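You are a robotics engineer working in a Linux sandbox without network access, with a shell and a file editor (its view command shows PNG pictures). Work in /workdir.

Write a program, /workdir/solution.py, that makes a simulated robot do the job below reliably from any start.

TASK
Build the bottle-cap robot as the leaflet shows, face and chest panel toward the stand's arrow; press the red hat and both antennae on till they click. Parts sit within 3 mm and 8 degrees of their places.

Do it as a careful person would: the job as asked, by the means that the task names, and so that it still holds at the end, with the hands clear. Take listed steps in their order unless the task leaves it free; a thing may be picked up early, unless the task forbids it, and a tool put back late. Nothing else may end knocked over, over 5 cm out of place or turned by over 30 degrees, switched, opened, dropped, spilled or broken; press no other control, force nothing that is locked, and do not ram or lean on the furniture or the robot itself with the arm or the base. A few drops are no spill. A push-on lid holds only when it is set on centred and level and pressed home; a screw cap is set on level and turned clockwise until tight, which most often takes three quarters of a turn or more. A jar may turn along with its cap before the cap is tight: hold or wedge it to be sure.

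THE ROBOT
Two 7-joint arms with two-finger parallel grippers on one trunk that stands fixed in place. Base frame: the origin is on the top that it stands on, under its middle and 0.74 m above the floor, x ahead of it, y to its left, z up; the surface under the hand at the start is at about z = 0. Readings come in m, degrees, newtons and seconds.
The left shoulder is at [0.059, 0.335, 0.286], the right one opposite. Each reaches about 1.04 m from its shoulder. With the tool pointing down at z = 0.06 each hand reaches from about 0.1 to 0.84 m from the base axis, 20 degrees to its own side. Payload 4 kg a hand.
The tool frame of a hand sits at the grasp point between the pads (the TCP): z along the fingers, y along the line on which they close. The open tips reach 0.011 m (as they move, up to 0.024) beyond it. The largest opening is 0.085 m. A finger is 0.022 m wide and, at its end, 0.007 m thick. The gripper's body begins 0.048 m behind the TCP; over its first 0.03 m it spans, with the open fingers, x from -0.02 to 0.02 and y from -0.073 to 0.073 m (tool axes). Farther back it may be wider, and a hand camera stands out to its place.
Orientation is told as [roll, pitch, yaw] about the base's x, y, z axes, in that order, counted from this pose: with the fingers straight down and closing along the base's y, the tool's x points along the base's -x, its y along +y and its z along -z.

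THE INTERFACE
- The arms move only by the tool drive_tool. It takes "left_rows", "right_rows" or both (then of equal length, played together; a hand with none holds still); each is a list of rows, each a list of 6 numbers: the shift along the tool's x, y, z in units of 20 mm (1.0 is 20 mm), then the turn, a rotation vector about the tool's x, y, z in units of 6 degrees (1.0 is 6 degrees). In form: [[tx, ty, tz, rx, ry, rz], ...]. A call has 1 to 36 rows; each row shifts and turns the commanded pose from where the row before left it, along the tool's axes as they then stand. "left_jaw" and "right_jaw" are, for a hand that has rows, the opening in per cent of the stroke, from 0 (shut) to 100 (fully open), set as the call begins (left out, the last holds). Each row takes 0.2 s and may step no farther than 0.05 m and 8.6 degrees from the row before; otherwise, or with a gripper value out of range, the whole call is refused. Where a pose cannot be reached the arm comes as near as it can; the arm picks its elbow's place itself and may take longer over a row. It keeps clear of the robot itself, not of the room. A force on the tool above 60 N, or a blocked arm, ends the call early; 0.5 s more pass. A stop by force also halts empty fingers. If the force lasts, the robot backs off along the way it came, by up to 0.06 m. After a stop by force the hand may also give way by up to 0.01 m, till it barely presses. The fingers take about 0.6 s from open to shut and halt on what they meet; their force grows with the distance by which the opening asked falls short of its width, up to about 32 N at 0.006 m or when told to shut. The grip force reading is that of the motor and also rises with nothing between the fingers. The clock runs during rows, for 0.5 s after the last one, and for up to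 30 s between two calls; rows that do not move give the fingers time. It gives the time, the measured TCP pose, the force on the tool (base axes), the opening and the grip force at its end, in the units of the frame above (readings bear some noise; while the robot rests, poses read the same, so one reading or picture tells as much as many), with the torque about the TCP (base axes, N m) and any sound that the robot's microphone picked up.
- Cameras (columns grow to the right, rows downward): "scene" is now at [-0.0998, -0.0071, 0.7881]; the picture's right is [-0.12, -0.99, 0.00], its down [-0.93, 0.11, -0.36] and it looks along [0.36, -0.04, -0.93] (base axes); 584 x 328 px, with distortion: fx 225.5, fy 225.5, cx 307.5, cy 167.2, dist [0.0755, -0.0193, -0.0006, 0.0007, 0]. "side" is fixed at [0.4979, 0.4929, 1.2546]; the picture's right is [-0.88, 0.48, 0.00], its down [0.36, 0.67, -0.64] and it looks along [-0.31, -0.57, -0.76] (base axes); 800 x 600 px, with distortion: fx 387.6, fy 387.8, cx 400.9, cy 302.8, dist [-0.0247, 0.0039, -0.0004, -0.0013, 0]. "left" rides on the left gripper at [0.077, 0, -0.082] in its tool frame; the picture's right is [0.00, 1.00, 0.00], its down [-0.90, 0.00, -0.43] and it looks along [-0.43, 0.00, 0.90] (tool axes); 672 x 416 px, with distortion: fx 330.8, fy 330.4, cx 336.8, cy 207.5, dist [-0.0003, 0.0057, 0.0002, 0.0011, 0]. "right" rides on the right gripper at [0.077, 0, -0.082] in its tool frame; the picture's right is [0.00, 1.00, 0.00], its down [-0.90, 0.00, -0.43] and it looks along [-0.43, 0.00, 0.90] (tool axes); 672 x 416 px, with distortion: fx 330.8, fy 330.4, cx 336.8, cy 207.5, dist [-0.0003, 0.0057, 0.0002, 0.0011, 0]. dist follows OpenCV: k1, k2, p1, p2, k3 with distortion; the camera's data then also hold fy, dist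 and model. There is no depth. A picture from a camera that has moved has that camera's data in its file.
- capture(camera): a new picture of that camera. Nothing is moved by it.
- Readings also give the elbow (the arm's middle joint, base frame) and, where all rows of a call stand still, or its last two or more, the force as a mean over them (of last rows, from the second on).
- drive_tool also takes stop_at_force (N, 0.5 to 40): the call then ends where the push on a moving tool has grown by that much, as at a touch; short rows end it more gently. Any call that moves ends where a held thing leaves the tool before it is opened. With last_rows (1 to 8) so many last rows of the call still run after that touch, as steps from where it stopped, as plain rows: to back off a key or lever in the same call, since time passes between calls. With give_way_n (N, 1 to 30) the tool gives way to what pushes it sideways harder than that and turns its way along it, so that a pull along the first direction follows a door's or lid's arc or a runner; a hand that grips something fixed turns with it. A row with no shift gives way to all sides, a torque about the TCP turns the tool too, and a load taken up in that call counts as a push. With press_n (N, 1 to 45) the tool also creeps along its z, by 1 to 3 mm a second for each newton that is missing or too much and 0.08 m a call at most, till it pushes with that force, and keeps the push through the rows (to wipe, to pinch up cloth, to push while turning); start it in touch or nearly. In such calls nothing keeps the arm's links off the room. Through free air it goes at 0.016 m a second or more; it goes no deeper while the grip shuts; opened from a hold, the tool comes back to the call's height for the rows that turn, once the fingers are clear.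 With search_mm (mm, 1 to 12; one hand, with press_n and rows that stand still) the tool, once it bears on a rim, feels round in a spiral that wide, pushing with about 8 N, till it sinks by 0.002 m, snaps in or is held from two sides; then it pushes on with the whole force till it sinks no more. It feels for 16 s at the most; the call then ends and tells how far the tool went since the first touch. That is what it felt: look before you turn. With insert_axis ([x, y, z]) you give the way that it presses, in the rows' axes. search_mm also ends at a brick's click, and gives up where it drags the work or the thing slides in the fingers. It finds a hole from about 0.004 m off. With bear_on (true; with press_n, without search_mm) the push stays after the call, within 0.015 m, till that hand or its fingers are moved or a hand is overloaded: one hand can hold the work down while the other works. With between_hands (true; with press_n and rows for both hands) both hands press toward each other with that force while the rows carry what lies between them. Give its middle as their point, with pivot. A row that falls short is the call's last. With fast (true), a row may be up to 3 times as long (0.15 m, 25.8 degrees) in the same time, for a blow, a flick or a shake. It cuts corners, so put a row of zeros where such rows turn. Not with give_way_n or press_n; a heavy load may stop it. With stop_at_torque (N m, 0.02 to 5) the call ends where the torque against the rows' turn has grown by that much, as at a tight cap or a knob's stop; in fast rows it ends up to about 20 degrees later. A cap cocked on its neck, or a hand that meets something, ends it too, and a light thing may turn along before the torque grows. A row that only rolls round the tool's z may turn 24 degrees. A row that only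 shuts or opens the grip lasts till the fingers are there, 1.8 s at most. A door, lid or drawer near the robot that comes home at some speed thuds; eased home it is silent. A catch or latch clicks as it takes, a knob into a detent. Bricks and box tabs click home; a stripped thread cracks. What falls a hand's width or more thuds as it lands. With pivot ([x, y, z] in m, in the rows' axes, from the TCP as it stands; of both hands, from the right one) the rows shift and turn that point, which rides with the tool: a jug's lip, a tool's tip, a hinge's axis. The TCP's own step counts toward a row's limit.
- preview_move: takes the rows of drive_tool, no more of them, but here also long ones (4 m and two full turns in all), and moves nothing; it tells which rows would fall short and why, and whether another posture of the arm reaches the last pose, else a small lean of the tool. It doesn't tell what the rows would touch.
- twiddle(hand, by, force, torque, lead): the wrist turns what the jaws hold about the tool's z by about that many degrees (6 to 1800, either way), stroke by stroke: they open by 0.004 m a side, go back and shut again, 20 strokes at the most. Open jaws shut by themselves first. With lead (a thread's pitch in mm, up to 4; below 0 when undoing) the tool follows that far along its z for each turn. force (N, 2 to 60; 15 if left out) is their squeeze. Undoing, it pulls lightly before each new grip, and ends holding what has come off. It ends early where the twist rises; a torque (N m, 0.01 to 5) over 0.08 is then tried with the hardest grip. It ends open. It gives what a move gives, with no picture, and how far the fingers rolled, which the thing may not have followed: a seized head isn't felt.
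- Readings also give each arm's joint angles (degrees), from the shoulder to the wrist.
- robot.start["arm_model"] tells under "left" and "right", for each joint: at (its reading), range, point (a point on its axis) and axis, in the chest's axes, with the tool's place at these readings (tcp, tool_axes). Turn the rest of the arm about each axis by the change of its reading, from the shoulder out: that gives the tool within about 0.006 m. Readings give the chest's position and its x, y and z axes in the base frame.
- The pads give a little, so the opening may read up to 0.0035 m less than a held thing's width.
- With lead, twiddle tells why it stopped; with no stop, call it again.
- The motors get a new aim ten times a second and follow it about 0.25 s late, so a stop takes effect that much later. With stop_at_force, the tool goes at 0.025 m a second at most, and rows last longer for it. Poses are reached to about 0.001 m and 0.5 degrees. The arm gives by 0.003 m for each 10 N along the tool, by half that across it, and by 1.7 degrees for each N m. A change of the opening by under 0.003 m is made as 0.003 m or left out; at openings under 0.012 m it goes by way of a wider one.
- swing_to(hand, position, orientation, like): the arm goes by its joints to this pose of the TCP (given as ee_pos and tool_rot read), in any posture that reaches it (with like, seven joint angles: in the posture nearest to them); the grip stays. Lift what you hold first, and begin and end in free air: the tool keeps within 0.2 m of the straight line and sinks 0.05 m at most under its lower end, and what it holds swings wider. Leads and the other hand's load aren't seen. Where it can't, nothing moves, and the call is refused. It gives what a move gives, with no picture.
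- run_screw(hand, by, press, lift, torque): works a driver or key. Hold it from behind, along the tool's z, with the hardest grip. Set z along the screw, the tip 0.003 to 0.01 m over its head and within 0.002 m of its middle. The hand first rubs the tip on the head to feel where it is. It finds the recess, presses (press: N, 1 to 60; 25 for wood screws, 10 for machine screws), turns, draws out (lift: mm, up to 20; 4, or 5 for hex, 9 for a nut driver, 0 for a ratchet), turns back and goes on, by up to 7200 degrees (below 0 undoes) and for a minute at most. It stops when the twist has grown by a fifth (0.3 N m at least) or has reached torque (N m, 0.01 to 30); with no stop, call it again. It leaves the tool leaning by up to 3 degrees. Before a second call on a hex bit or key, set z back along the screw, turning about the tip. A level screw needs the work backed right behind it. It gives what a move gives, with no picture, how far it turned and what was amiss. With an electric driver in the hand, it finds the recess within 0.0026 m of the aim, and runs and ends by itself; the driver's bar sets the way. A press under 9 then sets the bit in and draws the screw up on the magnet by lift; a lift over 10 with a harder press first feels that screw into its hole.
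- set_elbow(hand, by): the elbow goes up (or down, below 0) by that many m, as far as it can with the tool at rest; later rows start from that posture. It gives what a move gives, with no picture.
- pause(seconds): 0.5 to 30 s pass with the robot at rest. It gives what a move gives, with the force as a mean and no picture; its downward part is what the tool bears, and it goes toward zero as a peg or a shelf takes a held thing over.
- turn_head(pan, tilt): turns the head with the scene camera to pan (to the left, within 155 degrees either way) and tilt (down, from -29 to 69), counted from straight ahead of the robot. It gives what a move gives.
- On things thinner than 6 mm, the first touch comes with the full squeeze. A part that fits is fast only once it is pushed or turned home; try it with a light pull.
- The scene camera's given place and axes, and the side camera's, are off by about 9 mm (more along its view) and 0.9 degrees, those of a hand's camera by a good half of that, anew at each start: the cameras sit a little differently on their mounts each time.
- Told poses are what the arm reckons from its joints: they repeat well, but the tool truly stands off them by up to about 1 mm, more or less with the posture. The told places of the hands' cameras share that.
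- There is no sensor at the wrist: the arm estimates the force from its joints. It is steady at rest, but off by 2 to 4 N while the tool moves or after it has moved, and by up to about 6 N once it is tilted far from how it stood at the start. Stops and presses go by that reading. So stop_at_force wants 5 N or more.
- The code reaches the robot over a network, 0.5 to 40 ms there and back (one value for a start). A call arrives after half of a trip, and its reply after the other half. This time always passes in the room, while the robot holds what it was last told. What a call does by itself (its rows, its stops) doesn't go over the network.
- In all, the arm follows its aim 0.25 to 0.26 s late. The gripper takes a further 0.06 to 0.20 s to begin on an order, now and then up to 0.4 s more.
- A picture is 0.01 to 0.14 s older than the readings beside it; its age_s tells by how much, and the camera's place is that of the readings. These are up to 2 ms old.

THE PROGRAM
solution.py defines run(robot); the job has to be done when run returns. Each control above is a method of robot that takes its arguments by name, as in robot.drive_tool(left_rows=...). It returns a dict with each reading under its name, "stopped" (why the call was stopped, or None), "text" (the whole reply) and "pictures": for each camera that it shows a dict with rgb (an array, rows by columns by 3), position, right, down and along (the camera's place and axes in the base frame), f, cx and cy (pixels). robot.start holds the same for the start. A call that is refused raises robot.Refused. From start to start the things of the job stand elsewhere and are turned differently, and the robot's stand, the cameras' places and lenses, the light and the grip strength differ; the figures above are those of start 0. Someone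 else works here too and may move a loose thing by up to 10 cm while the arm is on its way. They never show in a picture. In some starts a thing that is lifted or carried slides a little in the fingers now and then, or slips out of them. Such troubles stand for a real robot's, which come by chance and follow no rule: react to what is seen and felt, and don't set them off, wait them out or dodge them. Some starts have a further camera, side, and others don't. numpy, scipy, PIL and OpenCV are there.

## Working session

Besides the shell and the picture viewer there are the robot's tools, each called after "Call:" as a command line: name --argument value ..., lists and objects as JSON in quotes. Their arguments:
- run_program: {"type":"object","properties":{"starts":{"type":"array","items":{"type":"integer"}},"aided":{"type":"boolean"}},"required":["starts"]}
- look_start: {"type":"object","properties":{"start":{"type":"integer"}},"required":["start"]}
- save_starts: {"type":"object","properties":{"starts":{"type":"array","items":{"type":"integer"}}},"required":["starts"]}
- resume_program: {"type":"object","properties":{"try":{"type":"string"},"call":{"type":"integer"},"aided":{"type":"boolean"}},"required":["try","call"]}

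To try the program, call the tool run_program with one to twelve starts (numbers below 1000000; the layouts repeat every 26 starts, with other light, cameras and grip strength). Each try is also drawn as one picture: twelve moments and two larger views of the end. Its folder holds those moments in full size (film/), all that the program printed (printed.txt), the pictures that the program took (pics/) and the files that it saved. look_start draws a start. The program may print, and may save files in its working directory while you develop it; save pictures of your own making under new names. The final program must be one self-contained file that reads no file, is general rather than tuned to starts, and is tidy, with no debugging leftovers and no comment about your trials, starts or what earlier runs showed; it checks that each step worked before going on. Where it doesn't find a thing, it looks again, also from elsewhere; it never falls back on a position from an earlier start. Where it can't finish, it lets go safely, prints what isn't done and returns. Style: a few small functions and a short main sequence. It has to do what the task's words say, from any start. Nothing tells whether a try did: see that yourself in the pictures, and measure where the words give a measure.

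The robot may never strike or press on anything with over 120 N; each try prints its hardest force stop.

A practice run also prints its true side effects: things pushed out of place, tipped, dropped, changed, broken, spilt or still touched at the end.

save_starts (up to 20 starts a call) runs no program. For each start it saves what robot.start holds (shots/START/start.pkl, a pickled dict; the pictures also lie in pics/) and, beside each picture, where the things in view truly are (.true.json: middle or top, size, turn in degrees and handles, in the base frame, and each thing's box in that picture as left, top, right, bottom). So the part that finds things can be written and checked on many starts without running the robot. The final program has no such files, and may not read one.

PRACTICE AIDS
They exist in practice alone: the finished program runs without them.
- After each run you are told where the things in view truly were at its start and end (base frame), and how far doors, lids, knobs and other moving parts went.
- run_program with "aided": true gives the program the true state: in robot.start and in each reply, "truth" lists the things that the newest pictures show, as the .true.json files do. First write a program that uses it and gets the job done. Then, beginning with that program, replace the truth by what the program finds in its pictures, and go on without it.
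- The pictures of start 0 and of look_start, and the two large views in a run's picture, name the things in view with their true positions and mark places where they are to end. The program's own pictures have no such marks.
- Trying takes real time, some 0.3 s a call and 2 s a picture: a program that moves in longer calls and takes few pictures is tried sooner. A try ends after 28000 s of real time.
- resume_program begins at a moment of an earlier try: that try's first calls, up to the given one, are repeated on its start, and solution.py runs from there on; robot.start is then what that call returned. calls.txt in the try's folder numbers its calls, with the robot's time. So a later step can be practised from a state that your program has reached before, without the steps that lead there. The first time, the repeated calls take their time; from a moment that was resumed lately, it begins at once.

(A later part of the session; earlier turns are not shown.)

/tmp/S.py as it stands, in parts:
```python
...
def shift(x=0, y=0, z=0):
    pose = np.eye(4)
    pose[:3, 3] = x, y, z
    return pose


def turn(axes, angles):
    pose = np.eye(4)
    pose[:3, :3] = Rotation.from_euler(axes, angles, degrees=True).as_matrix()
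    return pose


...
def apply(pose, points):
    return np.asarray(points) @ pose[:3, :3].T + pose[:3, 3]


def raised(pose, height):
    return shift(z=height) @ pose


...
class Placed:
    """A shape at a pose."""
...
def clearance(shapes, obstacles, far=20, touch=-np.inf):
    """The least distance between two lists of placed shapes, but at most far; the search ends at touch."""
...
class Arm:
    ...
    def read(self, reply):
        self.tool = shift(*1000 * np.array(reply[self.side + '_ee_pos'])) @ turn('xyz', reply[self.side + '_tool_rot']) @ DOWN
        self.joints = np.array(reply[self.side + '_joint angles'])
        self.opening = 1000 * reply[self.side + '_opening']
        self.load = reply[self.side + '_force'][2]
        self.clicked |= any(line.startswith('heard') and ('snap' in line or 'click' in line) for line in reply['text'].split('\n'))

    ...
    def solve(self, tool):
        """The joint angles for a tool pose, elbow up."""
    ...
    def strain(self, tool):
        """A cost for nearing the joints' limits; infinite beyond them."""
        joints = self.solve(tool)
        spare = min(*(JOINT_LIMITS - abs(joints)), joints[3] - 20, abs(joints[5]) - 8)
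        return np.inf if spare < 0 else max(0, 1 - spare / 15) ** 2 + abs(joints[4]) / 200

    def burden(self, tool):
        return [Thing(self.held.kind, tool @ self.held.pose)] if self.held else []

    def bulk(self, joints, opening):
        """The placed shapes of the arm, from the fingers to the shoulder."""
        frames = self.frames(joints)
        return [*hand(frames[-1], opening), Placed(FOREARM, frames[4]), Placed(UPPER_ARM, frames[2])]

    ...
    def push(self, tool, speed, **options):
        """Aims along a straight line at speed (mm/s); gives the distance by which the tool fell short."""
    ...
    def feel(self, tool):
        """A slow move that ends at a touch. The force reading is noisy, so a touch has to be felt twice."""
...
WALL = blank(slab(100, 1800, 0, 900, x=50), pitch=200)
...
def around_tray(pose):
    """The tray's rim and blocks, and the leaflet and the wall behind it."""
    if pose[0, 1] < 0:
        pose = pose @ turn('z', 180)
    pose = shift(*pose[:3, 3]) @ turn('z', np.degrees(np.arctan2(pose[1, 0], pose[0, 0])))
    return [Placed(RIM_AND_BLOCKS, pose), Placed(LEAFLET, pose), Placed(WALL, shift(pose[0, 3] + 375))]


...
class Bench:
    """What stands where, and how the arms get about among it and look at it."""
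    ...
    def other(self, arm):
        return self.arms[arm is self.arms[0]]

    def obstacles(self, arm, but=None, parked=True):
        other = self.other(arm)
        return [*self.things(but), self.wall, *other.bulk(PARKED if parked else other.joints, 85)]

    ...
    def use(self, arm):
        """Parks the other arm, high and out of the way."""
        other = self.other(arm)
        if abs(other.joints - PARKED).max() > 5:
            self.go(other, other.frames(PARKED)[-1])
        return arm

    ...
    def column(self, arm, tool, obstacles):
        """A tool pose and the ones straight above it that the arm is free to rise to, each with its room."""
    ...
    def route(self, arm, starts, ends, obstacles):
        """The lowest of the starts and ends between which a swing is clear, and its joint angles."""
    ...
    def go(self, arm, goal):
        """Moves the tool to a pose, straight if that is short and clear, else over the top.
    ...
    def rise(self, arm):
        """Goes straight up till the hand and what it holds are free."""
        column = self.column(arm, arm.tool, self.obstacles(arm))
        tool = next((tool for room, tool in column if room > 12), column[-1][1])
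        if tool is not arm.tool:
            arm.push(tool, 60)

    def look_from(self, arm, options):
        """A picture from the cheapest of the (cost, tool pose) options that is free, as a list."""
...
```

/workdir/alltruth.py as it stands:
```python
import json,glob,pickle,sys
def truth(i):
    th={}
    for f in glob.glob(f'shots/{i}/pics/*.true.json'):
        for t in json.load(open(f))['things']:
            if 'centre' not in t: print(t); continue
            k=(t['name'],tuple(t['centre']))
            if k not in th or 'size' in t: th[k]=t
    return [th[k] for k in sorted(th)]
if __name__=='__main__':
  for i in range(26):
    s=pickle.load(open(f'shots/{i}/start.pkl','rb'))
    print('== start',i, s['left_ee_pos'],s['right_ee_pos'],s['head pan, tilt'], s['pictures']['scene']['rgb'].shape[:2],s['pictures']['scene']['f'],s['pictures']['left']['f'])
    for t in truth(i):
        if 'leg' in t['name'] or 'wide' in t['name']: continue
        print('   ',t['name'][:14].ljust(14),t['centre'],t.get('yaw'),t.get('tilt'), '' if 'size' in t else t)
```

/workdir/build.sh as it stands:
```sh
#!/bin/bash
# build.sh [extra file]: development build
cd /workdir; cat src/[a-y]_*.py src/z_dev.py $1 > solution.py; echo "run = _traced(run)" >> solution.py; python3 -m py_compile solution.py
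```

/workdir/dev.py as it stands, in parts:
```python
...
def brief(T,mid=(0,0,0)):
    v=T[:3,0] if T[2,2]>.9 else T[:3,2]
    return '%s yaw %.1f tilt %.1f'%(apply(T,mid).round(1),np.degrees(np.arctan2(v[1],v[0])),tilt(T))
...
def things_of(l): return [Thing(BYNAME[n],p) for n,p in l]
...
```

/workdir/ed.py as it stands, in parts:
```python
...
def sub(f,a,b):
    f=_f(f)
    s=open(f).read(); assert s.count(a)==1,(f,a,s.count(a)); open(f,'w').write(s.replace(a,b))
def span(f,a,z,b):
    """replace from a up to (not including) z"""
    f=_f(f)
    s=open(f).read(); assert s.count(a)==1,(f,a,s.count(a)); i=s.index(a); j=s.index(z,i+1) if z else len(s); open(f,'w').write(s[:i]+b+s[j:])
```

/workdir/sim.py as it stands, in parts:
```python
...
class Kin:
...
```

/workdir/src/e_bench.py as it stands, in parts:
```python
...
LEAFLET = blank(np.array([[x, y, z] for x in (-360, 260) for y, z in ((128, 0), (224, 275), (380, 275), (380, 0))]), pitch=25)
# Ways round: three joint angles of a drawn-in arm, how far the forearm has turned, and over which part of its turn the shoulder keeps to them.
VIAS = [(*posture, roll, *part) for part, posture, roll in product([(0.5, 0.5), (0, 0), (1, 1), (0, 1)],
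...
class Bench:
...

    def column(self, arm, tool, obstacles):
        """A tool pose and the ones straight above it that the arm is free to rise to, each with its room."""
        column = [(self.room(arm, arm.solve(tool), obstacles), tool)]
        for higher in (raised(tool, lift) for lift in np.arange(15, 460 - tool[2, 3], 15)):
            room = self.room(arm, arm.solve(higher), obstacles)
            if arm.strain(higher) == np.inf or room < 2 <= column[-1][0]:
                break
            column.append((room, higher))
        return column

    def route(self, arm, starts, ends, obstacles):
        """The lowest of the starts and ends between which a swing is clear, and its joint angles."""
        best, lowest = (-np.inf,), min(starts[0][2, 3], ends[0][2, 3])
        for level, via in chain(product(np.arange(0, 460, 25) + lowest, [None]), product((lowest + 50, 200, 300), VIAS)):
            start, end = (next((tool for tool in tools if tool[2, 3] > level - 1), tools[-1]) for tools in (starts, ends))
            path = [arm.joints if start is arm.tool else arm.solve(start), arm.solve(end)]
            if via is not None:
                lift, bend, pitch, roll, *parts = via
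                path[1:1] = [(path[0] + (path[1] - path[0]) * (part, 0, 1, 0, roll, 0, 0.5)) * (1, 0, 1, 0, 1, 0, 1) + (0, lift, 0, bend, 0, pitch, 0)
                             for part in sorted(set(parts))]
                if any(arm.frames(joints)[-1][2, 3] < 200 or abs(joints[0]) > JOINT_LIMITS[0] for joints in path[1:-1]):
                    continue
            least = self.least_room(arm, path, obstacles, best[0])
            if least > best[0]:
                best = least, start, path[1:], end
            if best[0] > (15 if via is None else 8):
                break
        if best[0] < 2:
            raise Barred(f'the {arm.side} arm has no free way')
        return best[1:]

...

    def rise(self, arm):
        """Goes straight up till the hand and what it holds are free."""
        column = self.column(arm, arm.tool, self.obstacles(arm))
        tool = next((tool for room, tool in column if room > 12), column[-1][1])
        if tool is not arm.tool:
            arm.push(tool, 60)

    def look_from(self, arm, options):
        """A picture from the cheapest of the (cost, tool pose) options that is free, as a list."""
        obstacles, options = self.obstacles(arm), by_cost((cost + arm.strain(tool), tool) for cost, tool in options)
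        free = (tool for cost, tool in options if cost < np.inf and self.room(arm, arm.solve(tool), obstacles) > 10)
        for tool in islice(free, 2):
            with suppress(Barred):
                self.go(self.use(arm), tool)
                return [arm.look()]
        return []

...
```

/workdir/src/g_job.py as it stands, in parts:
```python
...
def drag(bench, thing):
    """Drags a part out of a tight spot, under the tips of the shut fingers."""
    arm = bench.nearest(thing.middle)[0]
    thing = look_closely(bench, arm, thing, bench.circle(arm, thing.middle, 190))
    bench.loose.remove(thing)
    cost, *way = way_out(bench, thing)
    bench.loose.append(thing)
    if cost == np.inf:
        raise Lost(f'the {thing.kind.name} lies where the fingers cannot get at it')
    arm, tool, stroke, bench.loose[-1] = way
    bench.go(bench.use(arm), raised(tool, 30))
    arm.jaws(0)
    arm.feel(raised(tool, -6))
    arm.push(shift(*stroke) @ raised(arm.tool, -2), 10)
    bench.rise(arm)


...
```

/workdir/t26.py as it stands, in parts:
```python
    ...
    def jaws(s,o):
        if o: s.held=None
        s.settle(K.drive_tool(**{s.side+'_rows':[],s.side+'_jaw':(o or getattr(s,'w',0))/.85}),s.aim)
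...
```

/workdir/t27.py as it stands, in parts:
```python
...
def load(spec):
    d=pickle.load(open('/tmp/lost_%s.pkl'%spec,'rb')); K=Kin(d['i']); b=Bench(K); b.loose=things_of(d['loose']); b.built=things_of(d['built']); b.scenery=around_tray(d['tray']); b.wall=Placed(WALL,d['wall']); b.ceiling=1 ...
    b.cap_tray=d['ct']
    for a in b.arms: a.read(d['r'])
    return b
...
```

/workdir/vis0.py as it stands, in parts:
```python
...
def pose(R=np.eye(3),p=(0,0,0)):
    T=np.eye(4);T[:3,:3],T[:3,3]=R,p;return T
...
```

```bash
cd /workdir && cat > t38.py <<'E'
from sim import *
for spec in sys.argv[1:]:
    d=pickle.load(open('/tmp/lost_go%s.pkl'%spec,'rb')); K=Kin(d['i']); b=Bench(K); b.loose=things_of(d['loose']); b.built=things_of(d['built']); b.scenery=around_tray(d['tray']); b.wall=Placed(WALL,d['wall']); b.ceiling=14
    for a in b.arms: a.read(d['r'])
    arm=[a for a in b.arms if a.side==d['side']][0]
    if d['held']: arm.held=things_of(d['held'])[0]
    print(spec,arm.side,'held',d['held'] and d['held'][0][0],'wall',b.wall.pose[1,3],'stand',brief(b.built[0].pose),'tray',brief(b.scenery[0].pose))
    print(' from',arm.tool[:3,3].round(),arm.joints.round(),'to',d['goal'][:3,3].round(),arm.solve(d['goal']).round(),'other',b.other(arm).joints.round())
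    ob=b.obstacles(arm,parked=False); nm=[getattr(getattr(o,'kind',None),'name','fix%d'%(i-len(ob))) for i,o in enumerate(ob)]
    for name,T in (('start',arm.tool),('goal',d['goal'])):
        print(' ',name,[(round(r),round(t[2,3])) for r,t in b.column(arm,T,ob)])
        sh=arm.bulk(arm.solve(T),arm.opening); sh+=arm.burden(T)
        print('     ',[(k,n,round(c)) for k,s in enumerate(sh) for n,o in zip(nm,ob) for c in [clearance([s],[o],16)] if c<16])
E
python3 t38.py 14 15; ls /tmp/lost_go*; python3 t38.py 23:106 0:100 5:109
```

```text
14 left held antenna wall 573.0 stand [283.   25.    0.2] yaw 23.0 tilt 0.0 tray [ 283.  -264.5    0. ] yaw -90.0 tilt 0.0
 from [  71. -238.  191.] [ 84.  24.   0. 121.  44. -13. -34.] to [251.   0. 242.] [83. 35.  0. 87. 29. 93. 36.] other [  0. -30.  -0.  88.  -0.  22.   0.]
  start [(0, 191)]
      [(0, 'fix-9', 4), (1, 'fix-9', 8), (1, 'fix-1', 16), (4, 'fix-8', -22), (5, 'fix-9', 0)]
  goal [(8, 242), (16, 257), (16, 272), (16, 287), (16, 302), (16, 317), (16, 332), (16, 347), (16, 362), (16, 377)]
      [(4, 'fix-8', -37), (5, 'body', 14), (5, 'head', 14), (5, 'hat', 8)]
15 left held None wall 581.0 stand [229.    3.    0.2] yaw 137.0 tilt 0.0 tray [ 283.  -263.6    0. ] yaw -91.0 tilt 0.0
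 from [421. 330. 870.] [ -0. -30.   0.  88.   0.  22.  -0.] to [ 163. -311.   75.] [ 72.  61.   0.  52. -21.  71.  16.] other [  0. -30.  -0.  88.  -0.  22.   0.]
  start [(16, 870)]
      [(4, 'fix-8', -30)]
  goal [(-7, 75), (-7, 90), (-7, 105), (-7, 120), (-7, 135), (-7, 150), (-7, 165), (-7, 180), (-7, 195), (-7, 210), (-7, 225), (-7, 240), (-7, 255), (-7, 270), (-6, 285), (0, 300)]
      [(0, 'fix-9', -7), (4, 'fix-8', -51)]
/tmp/lost_go0:100.pkl
/tmp/lost_go11.pkl
/tmp/lost_go14.pkl
/tmp/lost_go15.pkl
/tmp/lost_go23:106.pkl
/tmp/lost_go5:109.pkl
23:106 right held None wall 450.0 stand [ 282.  -188.     0.2] yaw -91.0 tilt 0.0 tray [ 283.  -464.5    0. ] yaw -90.0 tilt 0.0
 from [251.  62.  33.] [ 40.  71.  -0.  68. -34.  93. 155.] to [ 421. -330.  870.] [  0. -30.  -0.  88.  -0.  22.   0.] other [ -0. -30.   0.  88.   0.  22.  -0.]
  start [(3, 33)]
      [(0, 'neck cap', 3), (0, 'body', 4), (4, 'fix-9', -49)]
  goal [(16, 870)]
      [(4, 'fix-9', -30)]
0:100 right held None wall 562.0 stand [308.   37.    0.2] yaw 0.0 tilt 0.0 tray [ 284.1 -297.3    0. ] yaw -89.0 tilt 0.0
 from [269. 253.  33.] [ 56.  59.  -0. 118.  35. -57.  -2.] to [ 421. -330.  870.] [  0. -30.  -0.  88.  -0.  22.   0.] other [ -0. -30.   0.  88.   0.  22.  -0.]
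  start [(3, 33)]
      [(0, 'body', 7), (2, 'stand', 3), (2, 'orange leg piece', 13), (4, 'fix-9', -43)]
  goal [(16, 870)]
      [(4, 'fix-9', -30)]
5:109 right held None wall 583.0 stand [324.   41.    0.2] yaw 161.0 tilt 0.0 tray [ 283.  -264.5    0. ] yaw -90.0 tilt 0.0
 from [241. 272.  33.] [ 61.  59.  -0. 118.  30. -57.  -2.] to [ 421. -330.  870.] [  0. -30.  -0.  88.  -0.  22.   0.] other [ -0. -30.   0.  88.   0.  22.  -0.]
  start [(7, 33)]
      [(0, 'body', 7), (4, 'fix-9', -48)]
  goal [(16, 870)]
      [(4, 'fix-9', -30)]
```

```bash
cd /workdir && cat ed.py && python3 - <<'E'
from ed import *
span('e_bench','    def column(self','    def route(self','''    def column(self, arm, tool, obstacles, way=UP):
        """A tool pose and the ones in line above it that the arm is free to rise to, each with its room."""
        column = [(self.room(arm, arm.solve(tool), obstacles), tool)]
        for higher in (shift(*way * lift) @ tool for lift in np.arange(15, 460 - tool[2, 3], 15)):
            room = self.room(arm, arm.solve(higher), obstacles)
            if arm.strain(higher) == np.inf or room < 2 <= column[-1][0] or (way is not UP and room < min(2, column[0][0])):
                break
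            column.append((room, higher))
        return column

''')
span('e_bench','    def rise(self','    def look_from(self','''    def rise(self, arm):
        """Goes up till the hand and what it holds are free: straight if it can, else backward or at a slant."""
        ways = [UP, -arm.tool[:3, 2], *[apply(turn('yz', (lean, bearing)), UP) for lean in (30, 60) for bearing in range(0, 360, 45)]]
        columns = (self.column(arm, arm.tool, self.obstacles(arm), way) for way in ways)
        tool = next((tool for room, tool in chain(chain.from_iterable(columns), self.column(arm, arm.tool, self.obstacles(arm))[-1:]) if room > 12), None)
        if tool is None:
            tool = self.column(arm, arm.tool, self.obstacles(arm))[-1][1]
        if tool is not arm.tool:
            arm.push(tool, 60)

''')
span('e_bench','    def rise(self','    def look_from(self','''    def rise(self, arm):
        """Goes up till the hand and what it holds are free: straight if it can, else backward or at a slant."""
        obstacles = self.obstacles(arm)
        straight = self.column(arm, arm.tool, obstacles)
        others = (step for way in (-arm.tool[:3, 2], *SLANTS) for step in self.column(arm, arm.tool, obstacles, way))
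        tool = next((tool for room, tool in chain(straight, others) if room > 12), straight[-1][1])
        if tool is not arm.tool:
            arm.push(tool, 60)

''')
sub('e_bench',"# Ways round:","UP = np.array([0, 0, 1])\nSLANTS = [apply(turn('yz', angles), UP) for angles in product((30, 60), range(0, 360, 45))]\n# Ways round:")
sub('g_job','''    bench.go(bench.use(arm), raised(tool, 30))
    arm.jaws(0)
    arm.feel(raised(tool, -6))''','''    bench.use(arm).jaws(0)
    bench.go(arm, raised(tool, 30))
    arm.feel(raised(tool, -6))''')
E
./build.sh && OMP_NUM_THREADS=1 timeout 560 python3 t26.py 14 15 23:106 0:100 5:109 11
```

```text
def _f(f): return f if '/' in f else '/workdir/src/'+f+('' if f.endswith('.py') else '.py')
def sub(f,a,b):
    f=_f(f)
    s=open(f).read(); assert s.count(a)==1,(f,a,s.count(a)); open(f,'w').write(s.replace(a,b))
def span(f,a,z,b):
    """replace from a up to (not including) z"""
    f=_f(f)
    s=open(f).read(); assert s.count(a)==1,(f,a,s.count(a)); i=s.index(a); j=s.index(z,i+1) if z else len(s); open(f,'w').write(s[:i]+b+s[j:])
14 t=734 cpu=33 9 lay; 14 drag; 14 lay
15 t=835 cpu=43 9 lay; 14 drag; 14 lay
23:106 t=374 cpu=11 7 drag; 7 lay x2; 7 SNAG the right arm has no free way x8; 7 LOST the right arm has no free way
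0:100 t=865 cpu=14 7 drag; 7 lay; 7 SNAG the right arm has no free way x2; 11 lay
5:109 t=1144 cpu=70 4 drag x5; 7 lay; 11 lay x2; 14 drag; 14 lay
11 t=775 cpu=72 13 lay; 14 lay
```

Call:
run_program --starts '[8,23,18,40,41,26,27,28,29,30,31,32]'

```text
start 8: the program ran to its end; ended at 1284 s after 778 calls; force stops 0; side effects: none; picture: runs/020_start8/film.png
truly, at the start (base frame, m): robot stand middle [0.394, -0.166, 0.051], turned -28.0 degrees; wide bottle cap middle [0.375, 0.024, 0.011], turned -90.0 degrees; blue leg piece middle [0.276, 0.02, 0.016], turned -90.0 degrees; orange leg piece middle [0.278, 0.23, 0.016], turned -90.0 degrees; robot arm middle [0.286, -0.311, 0.035], turned -89.0 degrees; wide bottle cap middle [0.375, 0.104, 0.011], turned -90.0 degrees; blue leg piece middle [0.278, 0.16, 0.016], turned -90.0 degrees; orange leg piece middle [0.277, 0.09, 0.016], turned -90.0 degrees; robot arm middle [0.303, -0.412, 0.014], turned -119.0 degrees; robot body middle [0.389, -0.363, 0.067], turned -89.0 degrees; bottle cap middle [0.376, 0.194, 0.01], turned -90.0 degrees; robot head middle [0.391, -0.51, 0.024], turned -89.0 degrees; antenna middle [0.2, -0.36, 0.006], turned -160.0 degrees; toothpaste cap middle [0.314, -0.557, 0.013], turned -48.0 degrees; robot leaflet middle [0.609, -0.408, 0.133], turned -85.0 degrees; beige parts tray middle [0.342, -0.426, 0.014], turned -89.0 degrees
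truly, at the end (base frame, m): robot stand middle [0.395, -0.167, 0.051], turned -27.0 degrees; robot arm middle [0.348, -0.142, 0.126], turned -80.0 degrees; wide bottle cap middle [0.375, -0.157, 0.025], turned -84.0 degrees; robot arm middle [0.44, -0.192, 0.126], turned 149.0 degrees; robot body middle [0.394, -0.167, 0.143], turned -28.0 degrees; bottle cap middle [0.395, -0.166, 0.151], turned -120.0 degrees; robot head middle [0.394, -0.166, 0.177], turned -27.0 degrees; antenna middle [0.413, -0.176, 0.209], turned -91.0 degrees; antenna middle [0.374, -0.156, 0.209], turned 142.0 degrees; toothpaste cap middle [0.394, -0.167, 0.206], turned 25.0 degrees

start 23: the program ran to its end; ended at 1331 s after 747 calls; force stops 0; side effects: none; picture: runs/020_start23/film.png
truly, at the start (base frame, m): robot stand middle [0.282, -0.188, 0.051], turned -91.0 degrees; wide bottle cap middle [0.271, -0.004, 0.011], turned -107.0 degrees; blue leg piece middle [0.176, 0.021, 0.016], turned -107.0 degrees; orange leg piece middle [0.239, 0.221, 0.016], turned -107.0 degrees; robot arm middle [0.229, -0.35, 0.035], turned -90.0 degrees; wide bottle cap middle [0.295, 0.073, 0.011], turned -107.0 degrees; blue leg piece middle [0.218, 0.154, 0.016], turned -107.0 degrees; orange leg piece middle [0.197, 0.088, 0.016], turned -107.0 degrees; robot arm middle [0.181, -0.577, 0.02], turned 94.0 degrees; robot body middle [0.332, -0.403, 0.067], turned -90.0 degrees; bottle cap middle [0.322, 0.158, 0.01], turned -107.0 degrees; robot head middle [0.332, -0.55, 0.024], turned -90.0 degrees; robot leaflet middle [0.548, -0.473, 0.133], turned -86.0 degrees; teal painting t-shirt middle [0.513, -0.08, 0.037], its own corners (two of the hem, then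 the upper outer ends) [[0.433, -0.079, 0.002], [0.507, -0.068, 0.001], [0.562, -0.173, 0.001], [0.459, 0.003, 0.001]], the middle of its top edge [0.597, -0.093, 0.005], 19% lying open; grey parts tray middle [0.255, 0.106, 0.007], turned -107.0 degrees; beige parts tray middle [0.284, -0.465, 0.014], turned -90.0 degrees
truly, at the end (base frame, m): robot stand middle [0.282, -0.188, 0.051], turned -91.0 degrees; wide bottle cap middle [0.282, -0.209, 0.025], turned -3.0 degrees; blue leg piece middle [0.283, -0.165, 0.044], turned 59.0 degrees; orange leg piece middle [0.282, -0.21, 0.068], turned 13.0 degrees; robot arm middle [0.284, -0.136, 0.126], turned -36.0 degrees; wide bottle cap middle [0.283, -0.165, 0.025], turned 119.0 degrees; blue leg piece middle [0.282, -0.21, 0.044], turned -17.0 degrees; orange leg piece middle [0.283, -0.167, 0.068], turned 73.0 degrees; robot arm middle [0.28, -0.241, 0.126], turned 179.0 degrees; robot body middle [0.282, -0.189, 0.143], turned -92.0 degrees; bottle cap middle [0.282, -0.188, 0.151], turned -11.0 degrees; robot head middle [0.282, -0.188, 0.177], turned -94.0 degrees; antenna middle [0.28, -0.21, 0.209], turned 124.0 degrees; antenna middle [0.283, -0.166, 0.209], turned 74.0 degrees; toothpaste cap middle [0.282, -0.189, 0.206], turned -38.0 degrees

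start 18: the program ran to its end; ended at 1158 s after 697 calls; force stops 0; side effects: none; picture: runs/020_start18/film.png
truly, at the start (base frame, m): robot stand middle [0.297, -0.189, 0.051], turned 2.0 degrees; wide bottle cap middle [0.306, -0.009, 0.011], turned -97.0 degrees; blue leg piece middle [0.208, -0.003, 0.016], turned -97.0 degrees; orange leg piece middle [0.232, 0.206, 0.016], turned -97.0 degrees; robot arm middle [0.232, -0.357, 0.035], turned -91.0 degrees; wide bottle cap middle [0.315, 0.07, 0.011], turned -97.0 degrees; blue leg piece middle [0.224, 0.136, 0.016], turned -97.0 degrees; orange leg piece middle [0.216, 0.067, 0.016], turned -97.0 degrees; robot arm middle [0.162, -0.507, 0.01], turned -10.0 degrees; robot body middle [0.335, -0.411, 0.067], turned -91.0 degrees; bottle cap middle [0.325, 0.16, 0.01], turned -97.0 degrees; robot head middle [0.332, -0.558, 0.024], turned -91.0 degrees; antenna middle [0.267, -0.554, 0.01], turned 162.0 degrees; antenna middle [0.245, -0.496, 0.01], turned -66.0 degrees; robot leaflet middle [0.573, -0.428, 0.133], turned -89.0 degrees; teal painting t-shirt middle [0.513, -0.08, 0.037], its own corners (two of the hem, then the upper outer ends) [[0.433, -0.079, 0.002], [0.507, -0.068, 0.001], [0.562, -0.173, 0.001], [0.459, 0.003, 0.001]], the middle of its top edge [0.597, -0.093, 0.005], 19% lying open
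truly, at the end (base frame, m): robot stand middle [0.293, -0.188, 0.051], turned 2.0 degrees; wide bottle cap middle [0.315, -0.188, 0.025], turned -144.0 degrees; blue leg piece middle [0.27, -0.189, 0.044], turned -10.0 degrees; orange leg piece middle [0.314, -0.188, 0.068], turned -44.0 degrees; robot arm middle [0.241, -0.189, 0.126], turned -32.0 degrees; wide bottle cap middle [0.271, -0.189, 0.025], turned 114.0 degrees; blue leg piece middle [0.315, -0.187, 0.044], turned 2.0 degrees; orange leg piece middle [0.27, -0.189, 0.068], turned -138.0 degrees; robot arm middle [0.345, -0.185, 0.126], turned -17.0 degrees; robot body middle [0.293, -0.188, 0.143], turned 2.0 degrees; bottle cap middle [0.292, -0.187, 0.151], turned -161.0 degrees; robot head middle [0.292, -0.188, 0.177], turned 5.0 degrees; antenna middle [0.27, -0.189, 0.209], turned 144.0 degrees; antenna middle [0.314, -0.186, 0.209], turned 61.0 degrees; toothpaste cap middle [0.293, -0.188, 0.206], turned 85.0 degrees

start 40: the simulator could not run this start; take another

start 41: the program ran to its end; ended at 1200 s after 710 calls; force stops 0; side effects: none; picture: runs/020_start41/film.png
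truly, at the start (base frame, m): robot stand middle [0.229, 0.003, 0.051], turned 137.0 degrees; wide bottle cap middle [0.326, 0.194, 0.011], turned -85.0 degrees; blue leg piece middle [0.229, 0.181, 0.016], turned -85.0 degrees; orange leg piece middle [0.212, 0.391, 0.016], turned -85.0 degrees; robot arm middle [0.231, -0.149, 0.035], turned -91.0 degrees; wide bottle cap middle [0.32, 0.274, 0.011], turned -85.0 degrees; blue leg piece middle [0.218, 0.321, 0.016], turned -85.0 degrees; orange leg piece middle [0.224, 0.251, 0.016], turned -85.0 degrees; robot arm middle [0.214, -0.23, 0.014], turned -126.0 degrees; robot body middle [0.333, -0.204, 0.067], turned -91.0 degrees; bottle cap middle [0.313, 0.364, 0.01], turned -85.0 degrees; robot head middle [0.33, -0.351, 0.024], turned -91.0 degrees; antenna middle [0.268, -0.313, 0.01], turned 16.0 degrees; antenna middle [0.159, -0.302, 0.011], turned 175.0 degrees; toothpaste cap middle [0.256, -0.254, 0.013], turned -104.0 degrees; robot leaflet middle [0.544, -0.225, 0.133], turned -84.0 degrees
truly, at the end (base frame, m): robot stand middle [0.159, -0.005, 0.051], turned 140.0 degrees; wide bottle cap middle [0.176, -0.02, 0.025], turned -56.0 degrees; blue leg piece middle [0.175, -0.02, 0.044], turned -112.0 degrees; robot arm middle [0.198, -0.038, 0.126], turned -153.0 degrees; wide bottle cap middle [0.142, 0.009, 0.025], turned -155.0 degrees; blue leg piece middle [0.142, 0.009, 0.044], turned -41.0 degrees; orange leg piece middle [0.176, -0.02, 0.068], turned 31.0 degrees; robot arm middle [0.119, 0.03, 0.126], turned 7.0 degrees; robot body middle [0.159, -0.004, 0.143], turned 140.0 degrees; bottle cap middle [0.159, -0.004, 0.151], turned 174.0 degrees; robot head middle [0.16, -0.004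, 0.177], turned 140.0 degrees; antenna middle [0.176, -0.018, 0.209], turned -51.0 degrees; antenna middle [0.143, 0.01, 0.209], turned -49.0 degrees; toothpaste cap middle [0.159, -0.004, 0.206], turned 18.0 degrees

start 26: the program ran to its end; ended at 1191 s after 722 calls; force stops 0; side effects: none; picture: runs/020_start26/film.png
truly, at the start (base frame, m): robot stand middle [0.308, 0.037, 0.051], turned 0.0 degrees; wide bottle cap middle [0.322, 0.164, 0.011], turned -92.0 degrees; blue leg piece middle [0.224, 0.162, 0.016], turned -92.0 degrees; orange leg piece middle [0.231, 0.372, 0.016], turned -92.0 degrees; robot arm middle [0.228, -0.184, 0.035], turned -89.0 degrees; wide bottle cap middle [0.325, 0.244, 0.011], turned -92.0 degrees; blue leg piece middle [0.229, 0.302, 0.016], turned -92.0 degrees; orange leg piece middle [0.226, 0.232, 0.016], turned -92.0 degrees; robot arm middle [0.252, -0.336, 0.014], turned 70.0 degrees; robot body middle [0.332, -0.235, 0.067], turned -89.0 degrees; bottle cap middle [0.328, 0.334, 0.01], turned -92.0 degrees; robot head middle [0.334, -0.382, 0.024], turned -89.0 degrees; antenna middle [0.271, -0.396, 0.01], turned -20.0 degrees; antenna middle [0.066, -0.212, 0.006], turned -179.0 degrees; toothpaste cap middle [0.206, -0.387, 0.013], turned 78.0 degrees; robot leaflet middle [0.571, -0.265, 0.133], turned -89.0 degrees
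truly, at the end (base frame, m): robot stand middle [0.337, 0.023, 0.051], turned 4.0 degrees; wide bottle cap middle [0.316, 0.022, 0.025], turned 73.0 degrees; blue leg piece middle [0.316, 0.021, 0.044], turned 97.0 degrees; robot arm middle [0.286, 0.02, 0.126], turned 13.0 degrees; robot arm middle [0.39, 0.027, 0.126], turned -175.0 degrees; robot body middle [0.338, 0.023, 0.143], turned 4.0 degrees; robot head middle [0.337, 0.024, 0.177], turned 0.0 degrees; antenna middle [0.315, 0.024, 0.209], turned 173.0 degrees; antenna middle [0.359, 0.024, 0.209], turned -10.0 degrees; toothpaste cap middle [0.338, 0.023, 0.206], turned -157.0 degrees

start 27: the simulator could not run this start; take another

start 28: the program ran to its end; ended at 1147 s after 723 calls; force stops 0; side effects: none; picture: runs/020_start28/film.png
truly, at the start (base frame, m): robot stand middle [0.346, -0.179, 0.051], turned 165.0 degrees; wide bottle cap middle [0.357, 0.02, 0.011], turned -91.0 degrees; blue leg piece middle [0.259, 0.016, 0.016], turned -91.0 degrees; orange leg piece middle [0.262, 0.226, 0.016], turned -91.0 degrees; robot arm middle [0.279, -0.3, 0.035], turned -90.0 degrees; wide bottle cap middle [0.358, 0.1, 0.011], turned -91.0 degrees; blue leg piece middle [0.261, 0.156, 0.016], turned -91.0 degrees; orange leg piece middle [0.26, 0.086, 0.016], turned -91.0 degrees; robot arm middle [0.242, -0.381, 0.014], turned 13.0 degrees; robot body middle [0.382, -0.353, 0.067], turned -90.0 degrees; bottle cap middle [0.36, 0.19, 0.01], turned -91.0 degrees; robot leaflet middle [0.625, -0.454, 0.133], turned -88.0 degrees; teal painting t-shirt middle [0.563, -0.03, 0.037], its own corners (two of the hem, then the upper outer ends) [[0.483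, -0.029, 0.002], [0.557, -0.018, 0.001], [0.612, -0.123, 0.001], [0.509, 0.053, 0.001]], the middle of its top edge [0.647, -0.043, 0.005], 19% lying open; beige parts tray middle [0.334, -0.415, 0.014], turned -90.0 degrees; grey parts tray middle [0.311, 0.121, 0.007], turned -91.0 degrees
truly, at the end (base frame, m): robot stand middle [0.349, -0.181, 0.051], turned 165.0 degrees; wide bottle cap middle [0.328, -0.175, 0.025], turned -123.0 degrees; robot arm middle [0.4, -0.196, 0.126], turned -72.0 degrees; blue leg piece middle [0.328, -0.175, 0.044], turned -153.0 degrees; robot arm middle [0.298, -0.166, 0.126], turned 47.0 degrees; robot body middle [0.349, -0.181, 0.143], turned 164.0 degrees; bottle cap middle [0.35, -0.181, 0.151], turned -168.0 degrees; robot head middle [0.35, -0.181, 0.177], turned 165.0 degrees; antenna middle [0.329, -0.175, 0.209], turned 128.0 degrees; antenna middle [0.371, -0.186, 0.209], turned -57.0 degrees; toothpaste cap middle [0.349, -0.181, 0.206], turned 176.0 degrees

start 29: the program ran to its end; ended at 1170 s after 695 calls; force stops 0; side effects: none; picture: runs/020_start29/film.png
truly, at the start (base frame, m): robot stand middle [0.269, -0.198, 0.051], turned 35.0 degrees; robot body middle [0.332, -0.403, 0.067], turned -90.0 degrees; robot head middle [0.332, -0.55, 0.024], turned -90.0 degrees; robot leaflet middle [0.511, -0.455, 0.133], turned -92.0 degrees; teal painting t-shirt middle [0.513, -0.08, 0.037], its own corners (two of the hem, then the upper outer ends) [[0.433, -0.079, 0.002], [0.507, -0.068, 0.001], [0.562, -0.173, 0.001], [0.459, 0.003, 0.001]], the middle of its top edge [0.597, -0.093, 0.005], 19% lying open; beige parts tray middle [0.284, -0.465, 0.014], turned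 -90.0 degrees; grey parts tray middle [0.252, 0.074, 0.007], turned -93.0 degrees
truly, at the end (base frame, m): robot stand middle [0.268, -0.198, 0.051], turned 35.0 degrees; blue leg piece middle [0.25, -0.21, 0.044], turned 92.0 degrees; wide bottle cap middle [0.25, -0.211, 0.025], turned 111.0 degrees; robot body middle [0.269, -0.198, 0.143], turned 35.0 degrees; robot head middle [0.269, -0.199, 0.177], turned 36.0 degrees; antenna middle [0.251, -0.212, 0.209], turned -77.0 degrees; antenna middle [0.287, -0.186, 0.209], turned 38.0 degrees; toothpaste cap middle [0.269, -0.198, 0.206], turned 89.0 degrees

start 30: the simulator could not run this start; take another

start 31: the program ran to its end; ended at 1277 s after 715 calls; force stops 0; side effects: none; picture: runs/020_start31/film.png
truly, at the start (base frame, m): robot stand middle [0.324, 0.041, 0.051], turned 161.0 degrees; wide bottle cap middle [0.287, 0.179, 0.011], turned -96.0 degrees; blue leg piece middle [0.189, 0.184, 0.016], turned -96.0 degrees; orange leg piece middle [0.211, 0.393, 0.016], turned -96.0 degrees; robot arm middle [0.229, -0.15, 0.035], turned -90.0 degrees; wide bottle cap middle [0.296, 0.259, 0.011], turned -96.0 degrees; blue leg piece middle [0.204, 0.323, 0.016], turned -96.0 degrees; orange leg piece middle [0.197, 0.254, 0.016], turned -96.0 degrees; robot arm middle [0.099, -0.231, 0.01], turned -158.0 degrees; robot body middle [0.332, -0.203, 0.067], turned -90.0 degrees; bottle cap middle [0.305, 0.348, 0.01], turned -96.0 degrees; robot head middle [0.332, -0.35, 0.024], turned -90.0 degrees; antenna middle [0.253, -0.38, 0.01], turned -133.0 degrees; antenna middle [0.189, -0.306, 0.01], turned 154.0 degrees; toothpaste cap middle [0.191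, -0.364, 0.013], turned 63.0 degrees; robot leaflet middle [0.508, -0.283, 0.133], turned -89.0 degrees
truly, at the end (base frame, m): robot stand middle [0.324, 0.04, 0.051], turned 161.0 degrees; wide bottle cap middle [0.345, 0.033, 0.025], turned -13.0 degrees; orange leg piece middle [0.303, 0.048, 0.068], turned 3.0 degrees; robot arm middle [0.374, 0.023, 0.126], turned 14.0 degrees; wide bottle cap middle [0.303, 0.048, 0.025], turned -140.0 degrees; blue leg piece middle [0.304, 0.047, 0.044], turned 131.0 degrees; robot arm middle [0.275, 0.058, 0.126], turned -76.0 degrees; robot body middle [0.325, 0.041, 0.143], turned 160.0 degrees; bottle cap middle [0.324, 0.041, 0.151], turned -30.0 degrees; robot head middle [0.324, 0.041, 0.177], turned 161.0 degrees; antenna middle [0.345, 0.034, 0.209], turned 28.0 degrees; antenna middle [0.303, 0.048, 0.209], turned -85.0 degrees; toothpaste cap middle [0.325, 0.041, 0.206], turned -146.0 degrees

start 32: the program ran to its end; ended at 839 s after 477 calls; force stops 0; side effects: none; picture: runs/020_start32/film.png
truly, at the start (base frame, m): robot stand middle [0.284, -0.183, 0.051], turned 166.0 degrees; wide bottle cap middle [0.328, -0.005, 0.011], turned -92.0 degrees; blue leg piece middle [0.23, -0.007, 0.016], turned -92.0 degrees; orange leg piece middle [0.237, 0.203, 0.016], turned -92.0 degrees; robot arm middle [0.246, -0.36, 0.035], turned -96.0 degrees; wide bottle cap middle [0.331, 0.075, 0.011], turned -92.0 degrees; blue leg piece middle [0.234, 0.133, 0.016], turned -92.0 degrees; orange leg piece middle [0.232, 0.063, 0.016], turned -92.0 degrees; robot body middle [0.342, -0.424, 0.067], turned -96.0 degrees; bottle cap middle [0.334, 0.165, 0.01], turned -92.0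 degrees; robot head middle [0.326, -0.57, 0.024], turned -96.0 degrees; toothpaste cap middle [0.263, -0.494, 0.013], turned 77.0 degrees; robot leaflet middle [0.538, -0.521, 0.133], turned -88.0 degrees; teal painting t-shirt middle [0.513, -0.079, 0.037], its own corners (two of the hem, then the upper outer ends) [[0.433, -0.078, 0.002], [0.507, -0.068, 0.001], [0.562, -0.173, 0.001], [0.459, 0.004, 0.001]], the middle of its top edge [0.597, -0.093, 0.005], 19% lying open; beige parts tray middle [0.287, -0.48, 0.014], turned -96.0 degrees; grey parts tray middle [0.283, 0.096, 0.007], turned -92.0 degrees
truly, at the end (base frame, m): robot stand middle [0.285, -0.184, 0.051], turned 166.0 degrees; wide bottle cap middle [0.263, -0.178, 0.025], turned -146.0 degrees; orange leg piece middle [0.264, -0.178, 0.068], turned -142.0 degrees; robot arm middle [0.246, -0.36, 0.035], turned -96.0 degrees; blue leg piece middle [0.263, -0.179, 0.044], turned 118.0 degrees; robot arm middle [0.184, -0.527, 0.02], turned -94.0 degrees; robot body middle [0.284, -0.184, 0.143], turned 166.0 degrees; bottle cap middle [0.334, 0.165, 0.01], turned -92.0 degrees; robot head middle [0.326, -0.57, 0.024], turned -96.0 degrees; antenna middle [0.194, -0.468, 0.01], turned 16.0 degrees; antenna middle [0.19, -0.578, 0.01], turned -45.0 degrees; toothpaste cap middle [0.263, -0.494, 0.013], turned 77.0 degrees
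Not finished: the arm is not where it was. Parts not set on: arm, arm, neck cap, head, hat, antenna, antenna.
```

```bash
cd /workdir; cp -r src src_020; for r in runs/020_*; do echo "## $r"; awk '/==== STEP/{s=$6} /SNAG|DRAG|LAY DOWN|thud|blocked|in place False|END/{print s": "$0}' $r/log.txt | cut -c1-200; done
```

```text
## runs/020_start18
9: [377 631s #88] LAY DOWN
14: [611 1010s #134] LAY DOWN
14: [696 1158s #147] END cpu 121 pictures 147
## runs/020_start23
4: [187 316s #45] SNAG the blue leg piece is not where it was
4: [197 328s #48] SNAG the blue leg piece is not where it was
14: [615 1024s #137] LAY DOWN
14: [617 1032s #137]     swing_to ['heard: thud, thud'] stopped (right hand): the held thing left the tool; the commanded pose is now the measured one
14: [617 1032s #137] SNAG the antenna slipped out of the fingers
14: [637 1082s #143] DRAG antenna [ 380.7 -580.8    9.6] yaw 86.0 tilt 90.9 5.7371064946909724 (array([-7.48, 18.03,  0.  ]),)
14: [661 1153s #146] SNAG the antenna slipped out of the fingers
14: [686 1214s #152] LAY DOWN
14: [746 1331s #163] END cpu 151 pictures 163
## runs/020_start26
7: [318 515s #74] SNAG the right arm fell short
7: [338 546s #80] SNAG the stand is not where it was
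7: [372 596s #89] SNAG the stand is not where it was
14: [664 1088s #148] LAY DOWN
14: [722 1191s #159] END cpu 124 pictures 159
## runs/020_start27
## runs/020_start28
3: [146 233s #37] SNAG the blue leg piece is not where it was
9: [392 614s #91] LAY DOWN
14: [711 1110s #153] SNAG the head does not face the way of the arrow
14: [723 1147s #156] END cpu 109 pictures 156
## runs/020_start29
9: [366 601s #88] SNAG the arm is not where it was
9: [381 621s #91] LAY DOWN
13: [568 932s #129] LAY DOWN
14: [630 1045s #140] LAY DOWN
14: [695 1170s #151] END cpu 155 pictures 151
## runs/020_start30
## runs/020_start31
3: [155 271s #37] SNAG the blue leg piece is not where it was
8: [361 621s #85] SNAG the arm is not where it was
13: [591 1034s #134] LAY DOWN
14: [653 1142s #145] DRAG antenna [ 188.3 -306.     9. ] yaw 62.9 tilt 90.5 12.626510173507281 (array([15.46,  0.32,  0.  ]),)
14: [715 1277s #156] END cpu 138 pictures 156
## runs/020_start32
8: [332 554s #80] SNAG the arm is not where it was
8: [351 588s #86] SNAG the arm is not where it was
8: [371 623s #92] SNAG the arm is not where it was
8: [390 656s #98] SNAG the arm is not where it was
8: [410 694s #104] SNAG the arm is not where it was
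8: [429 728s #110] SNAG the arm is not where it was
8: [451 773s #116] SNAG the arm is not where it was
8: [475 829s #122] SNAG the arm is not where it was
8: [477 839s #122] END cpu 107 pictures 122
## runs/020_start40
## runs/020_start41
1: [103 198s #27] SNAG the stand is not where it was
9: [404 666s #94] LAY DOWN
14: [649 1088s #142] LAY DOWN
14: [710 1200s #153] END cpu 126 pictures 153
## runs/020_start8
2: [110 193s #29] SNAG the wide cap is not where it was
9: [445 691s #106] SNAG there is no room to take the arm that way
9: [459 712s #109] LAY DOWN
14: [690 1103s #155] LAY DOWN
14: [765 1246s #168] SNAG the head does not face the way of the arrow
14: [777 1284s #171] END cpu 136 pictures 171
```

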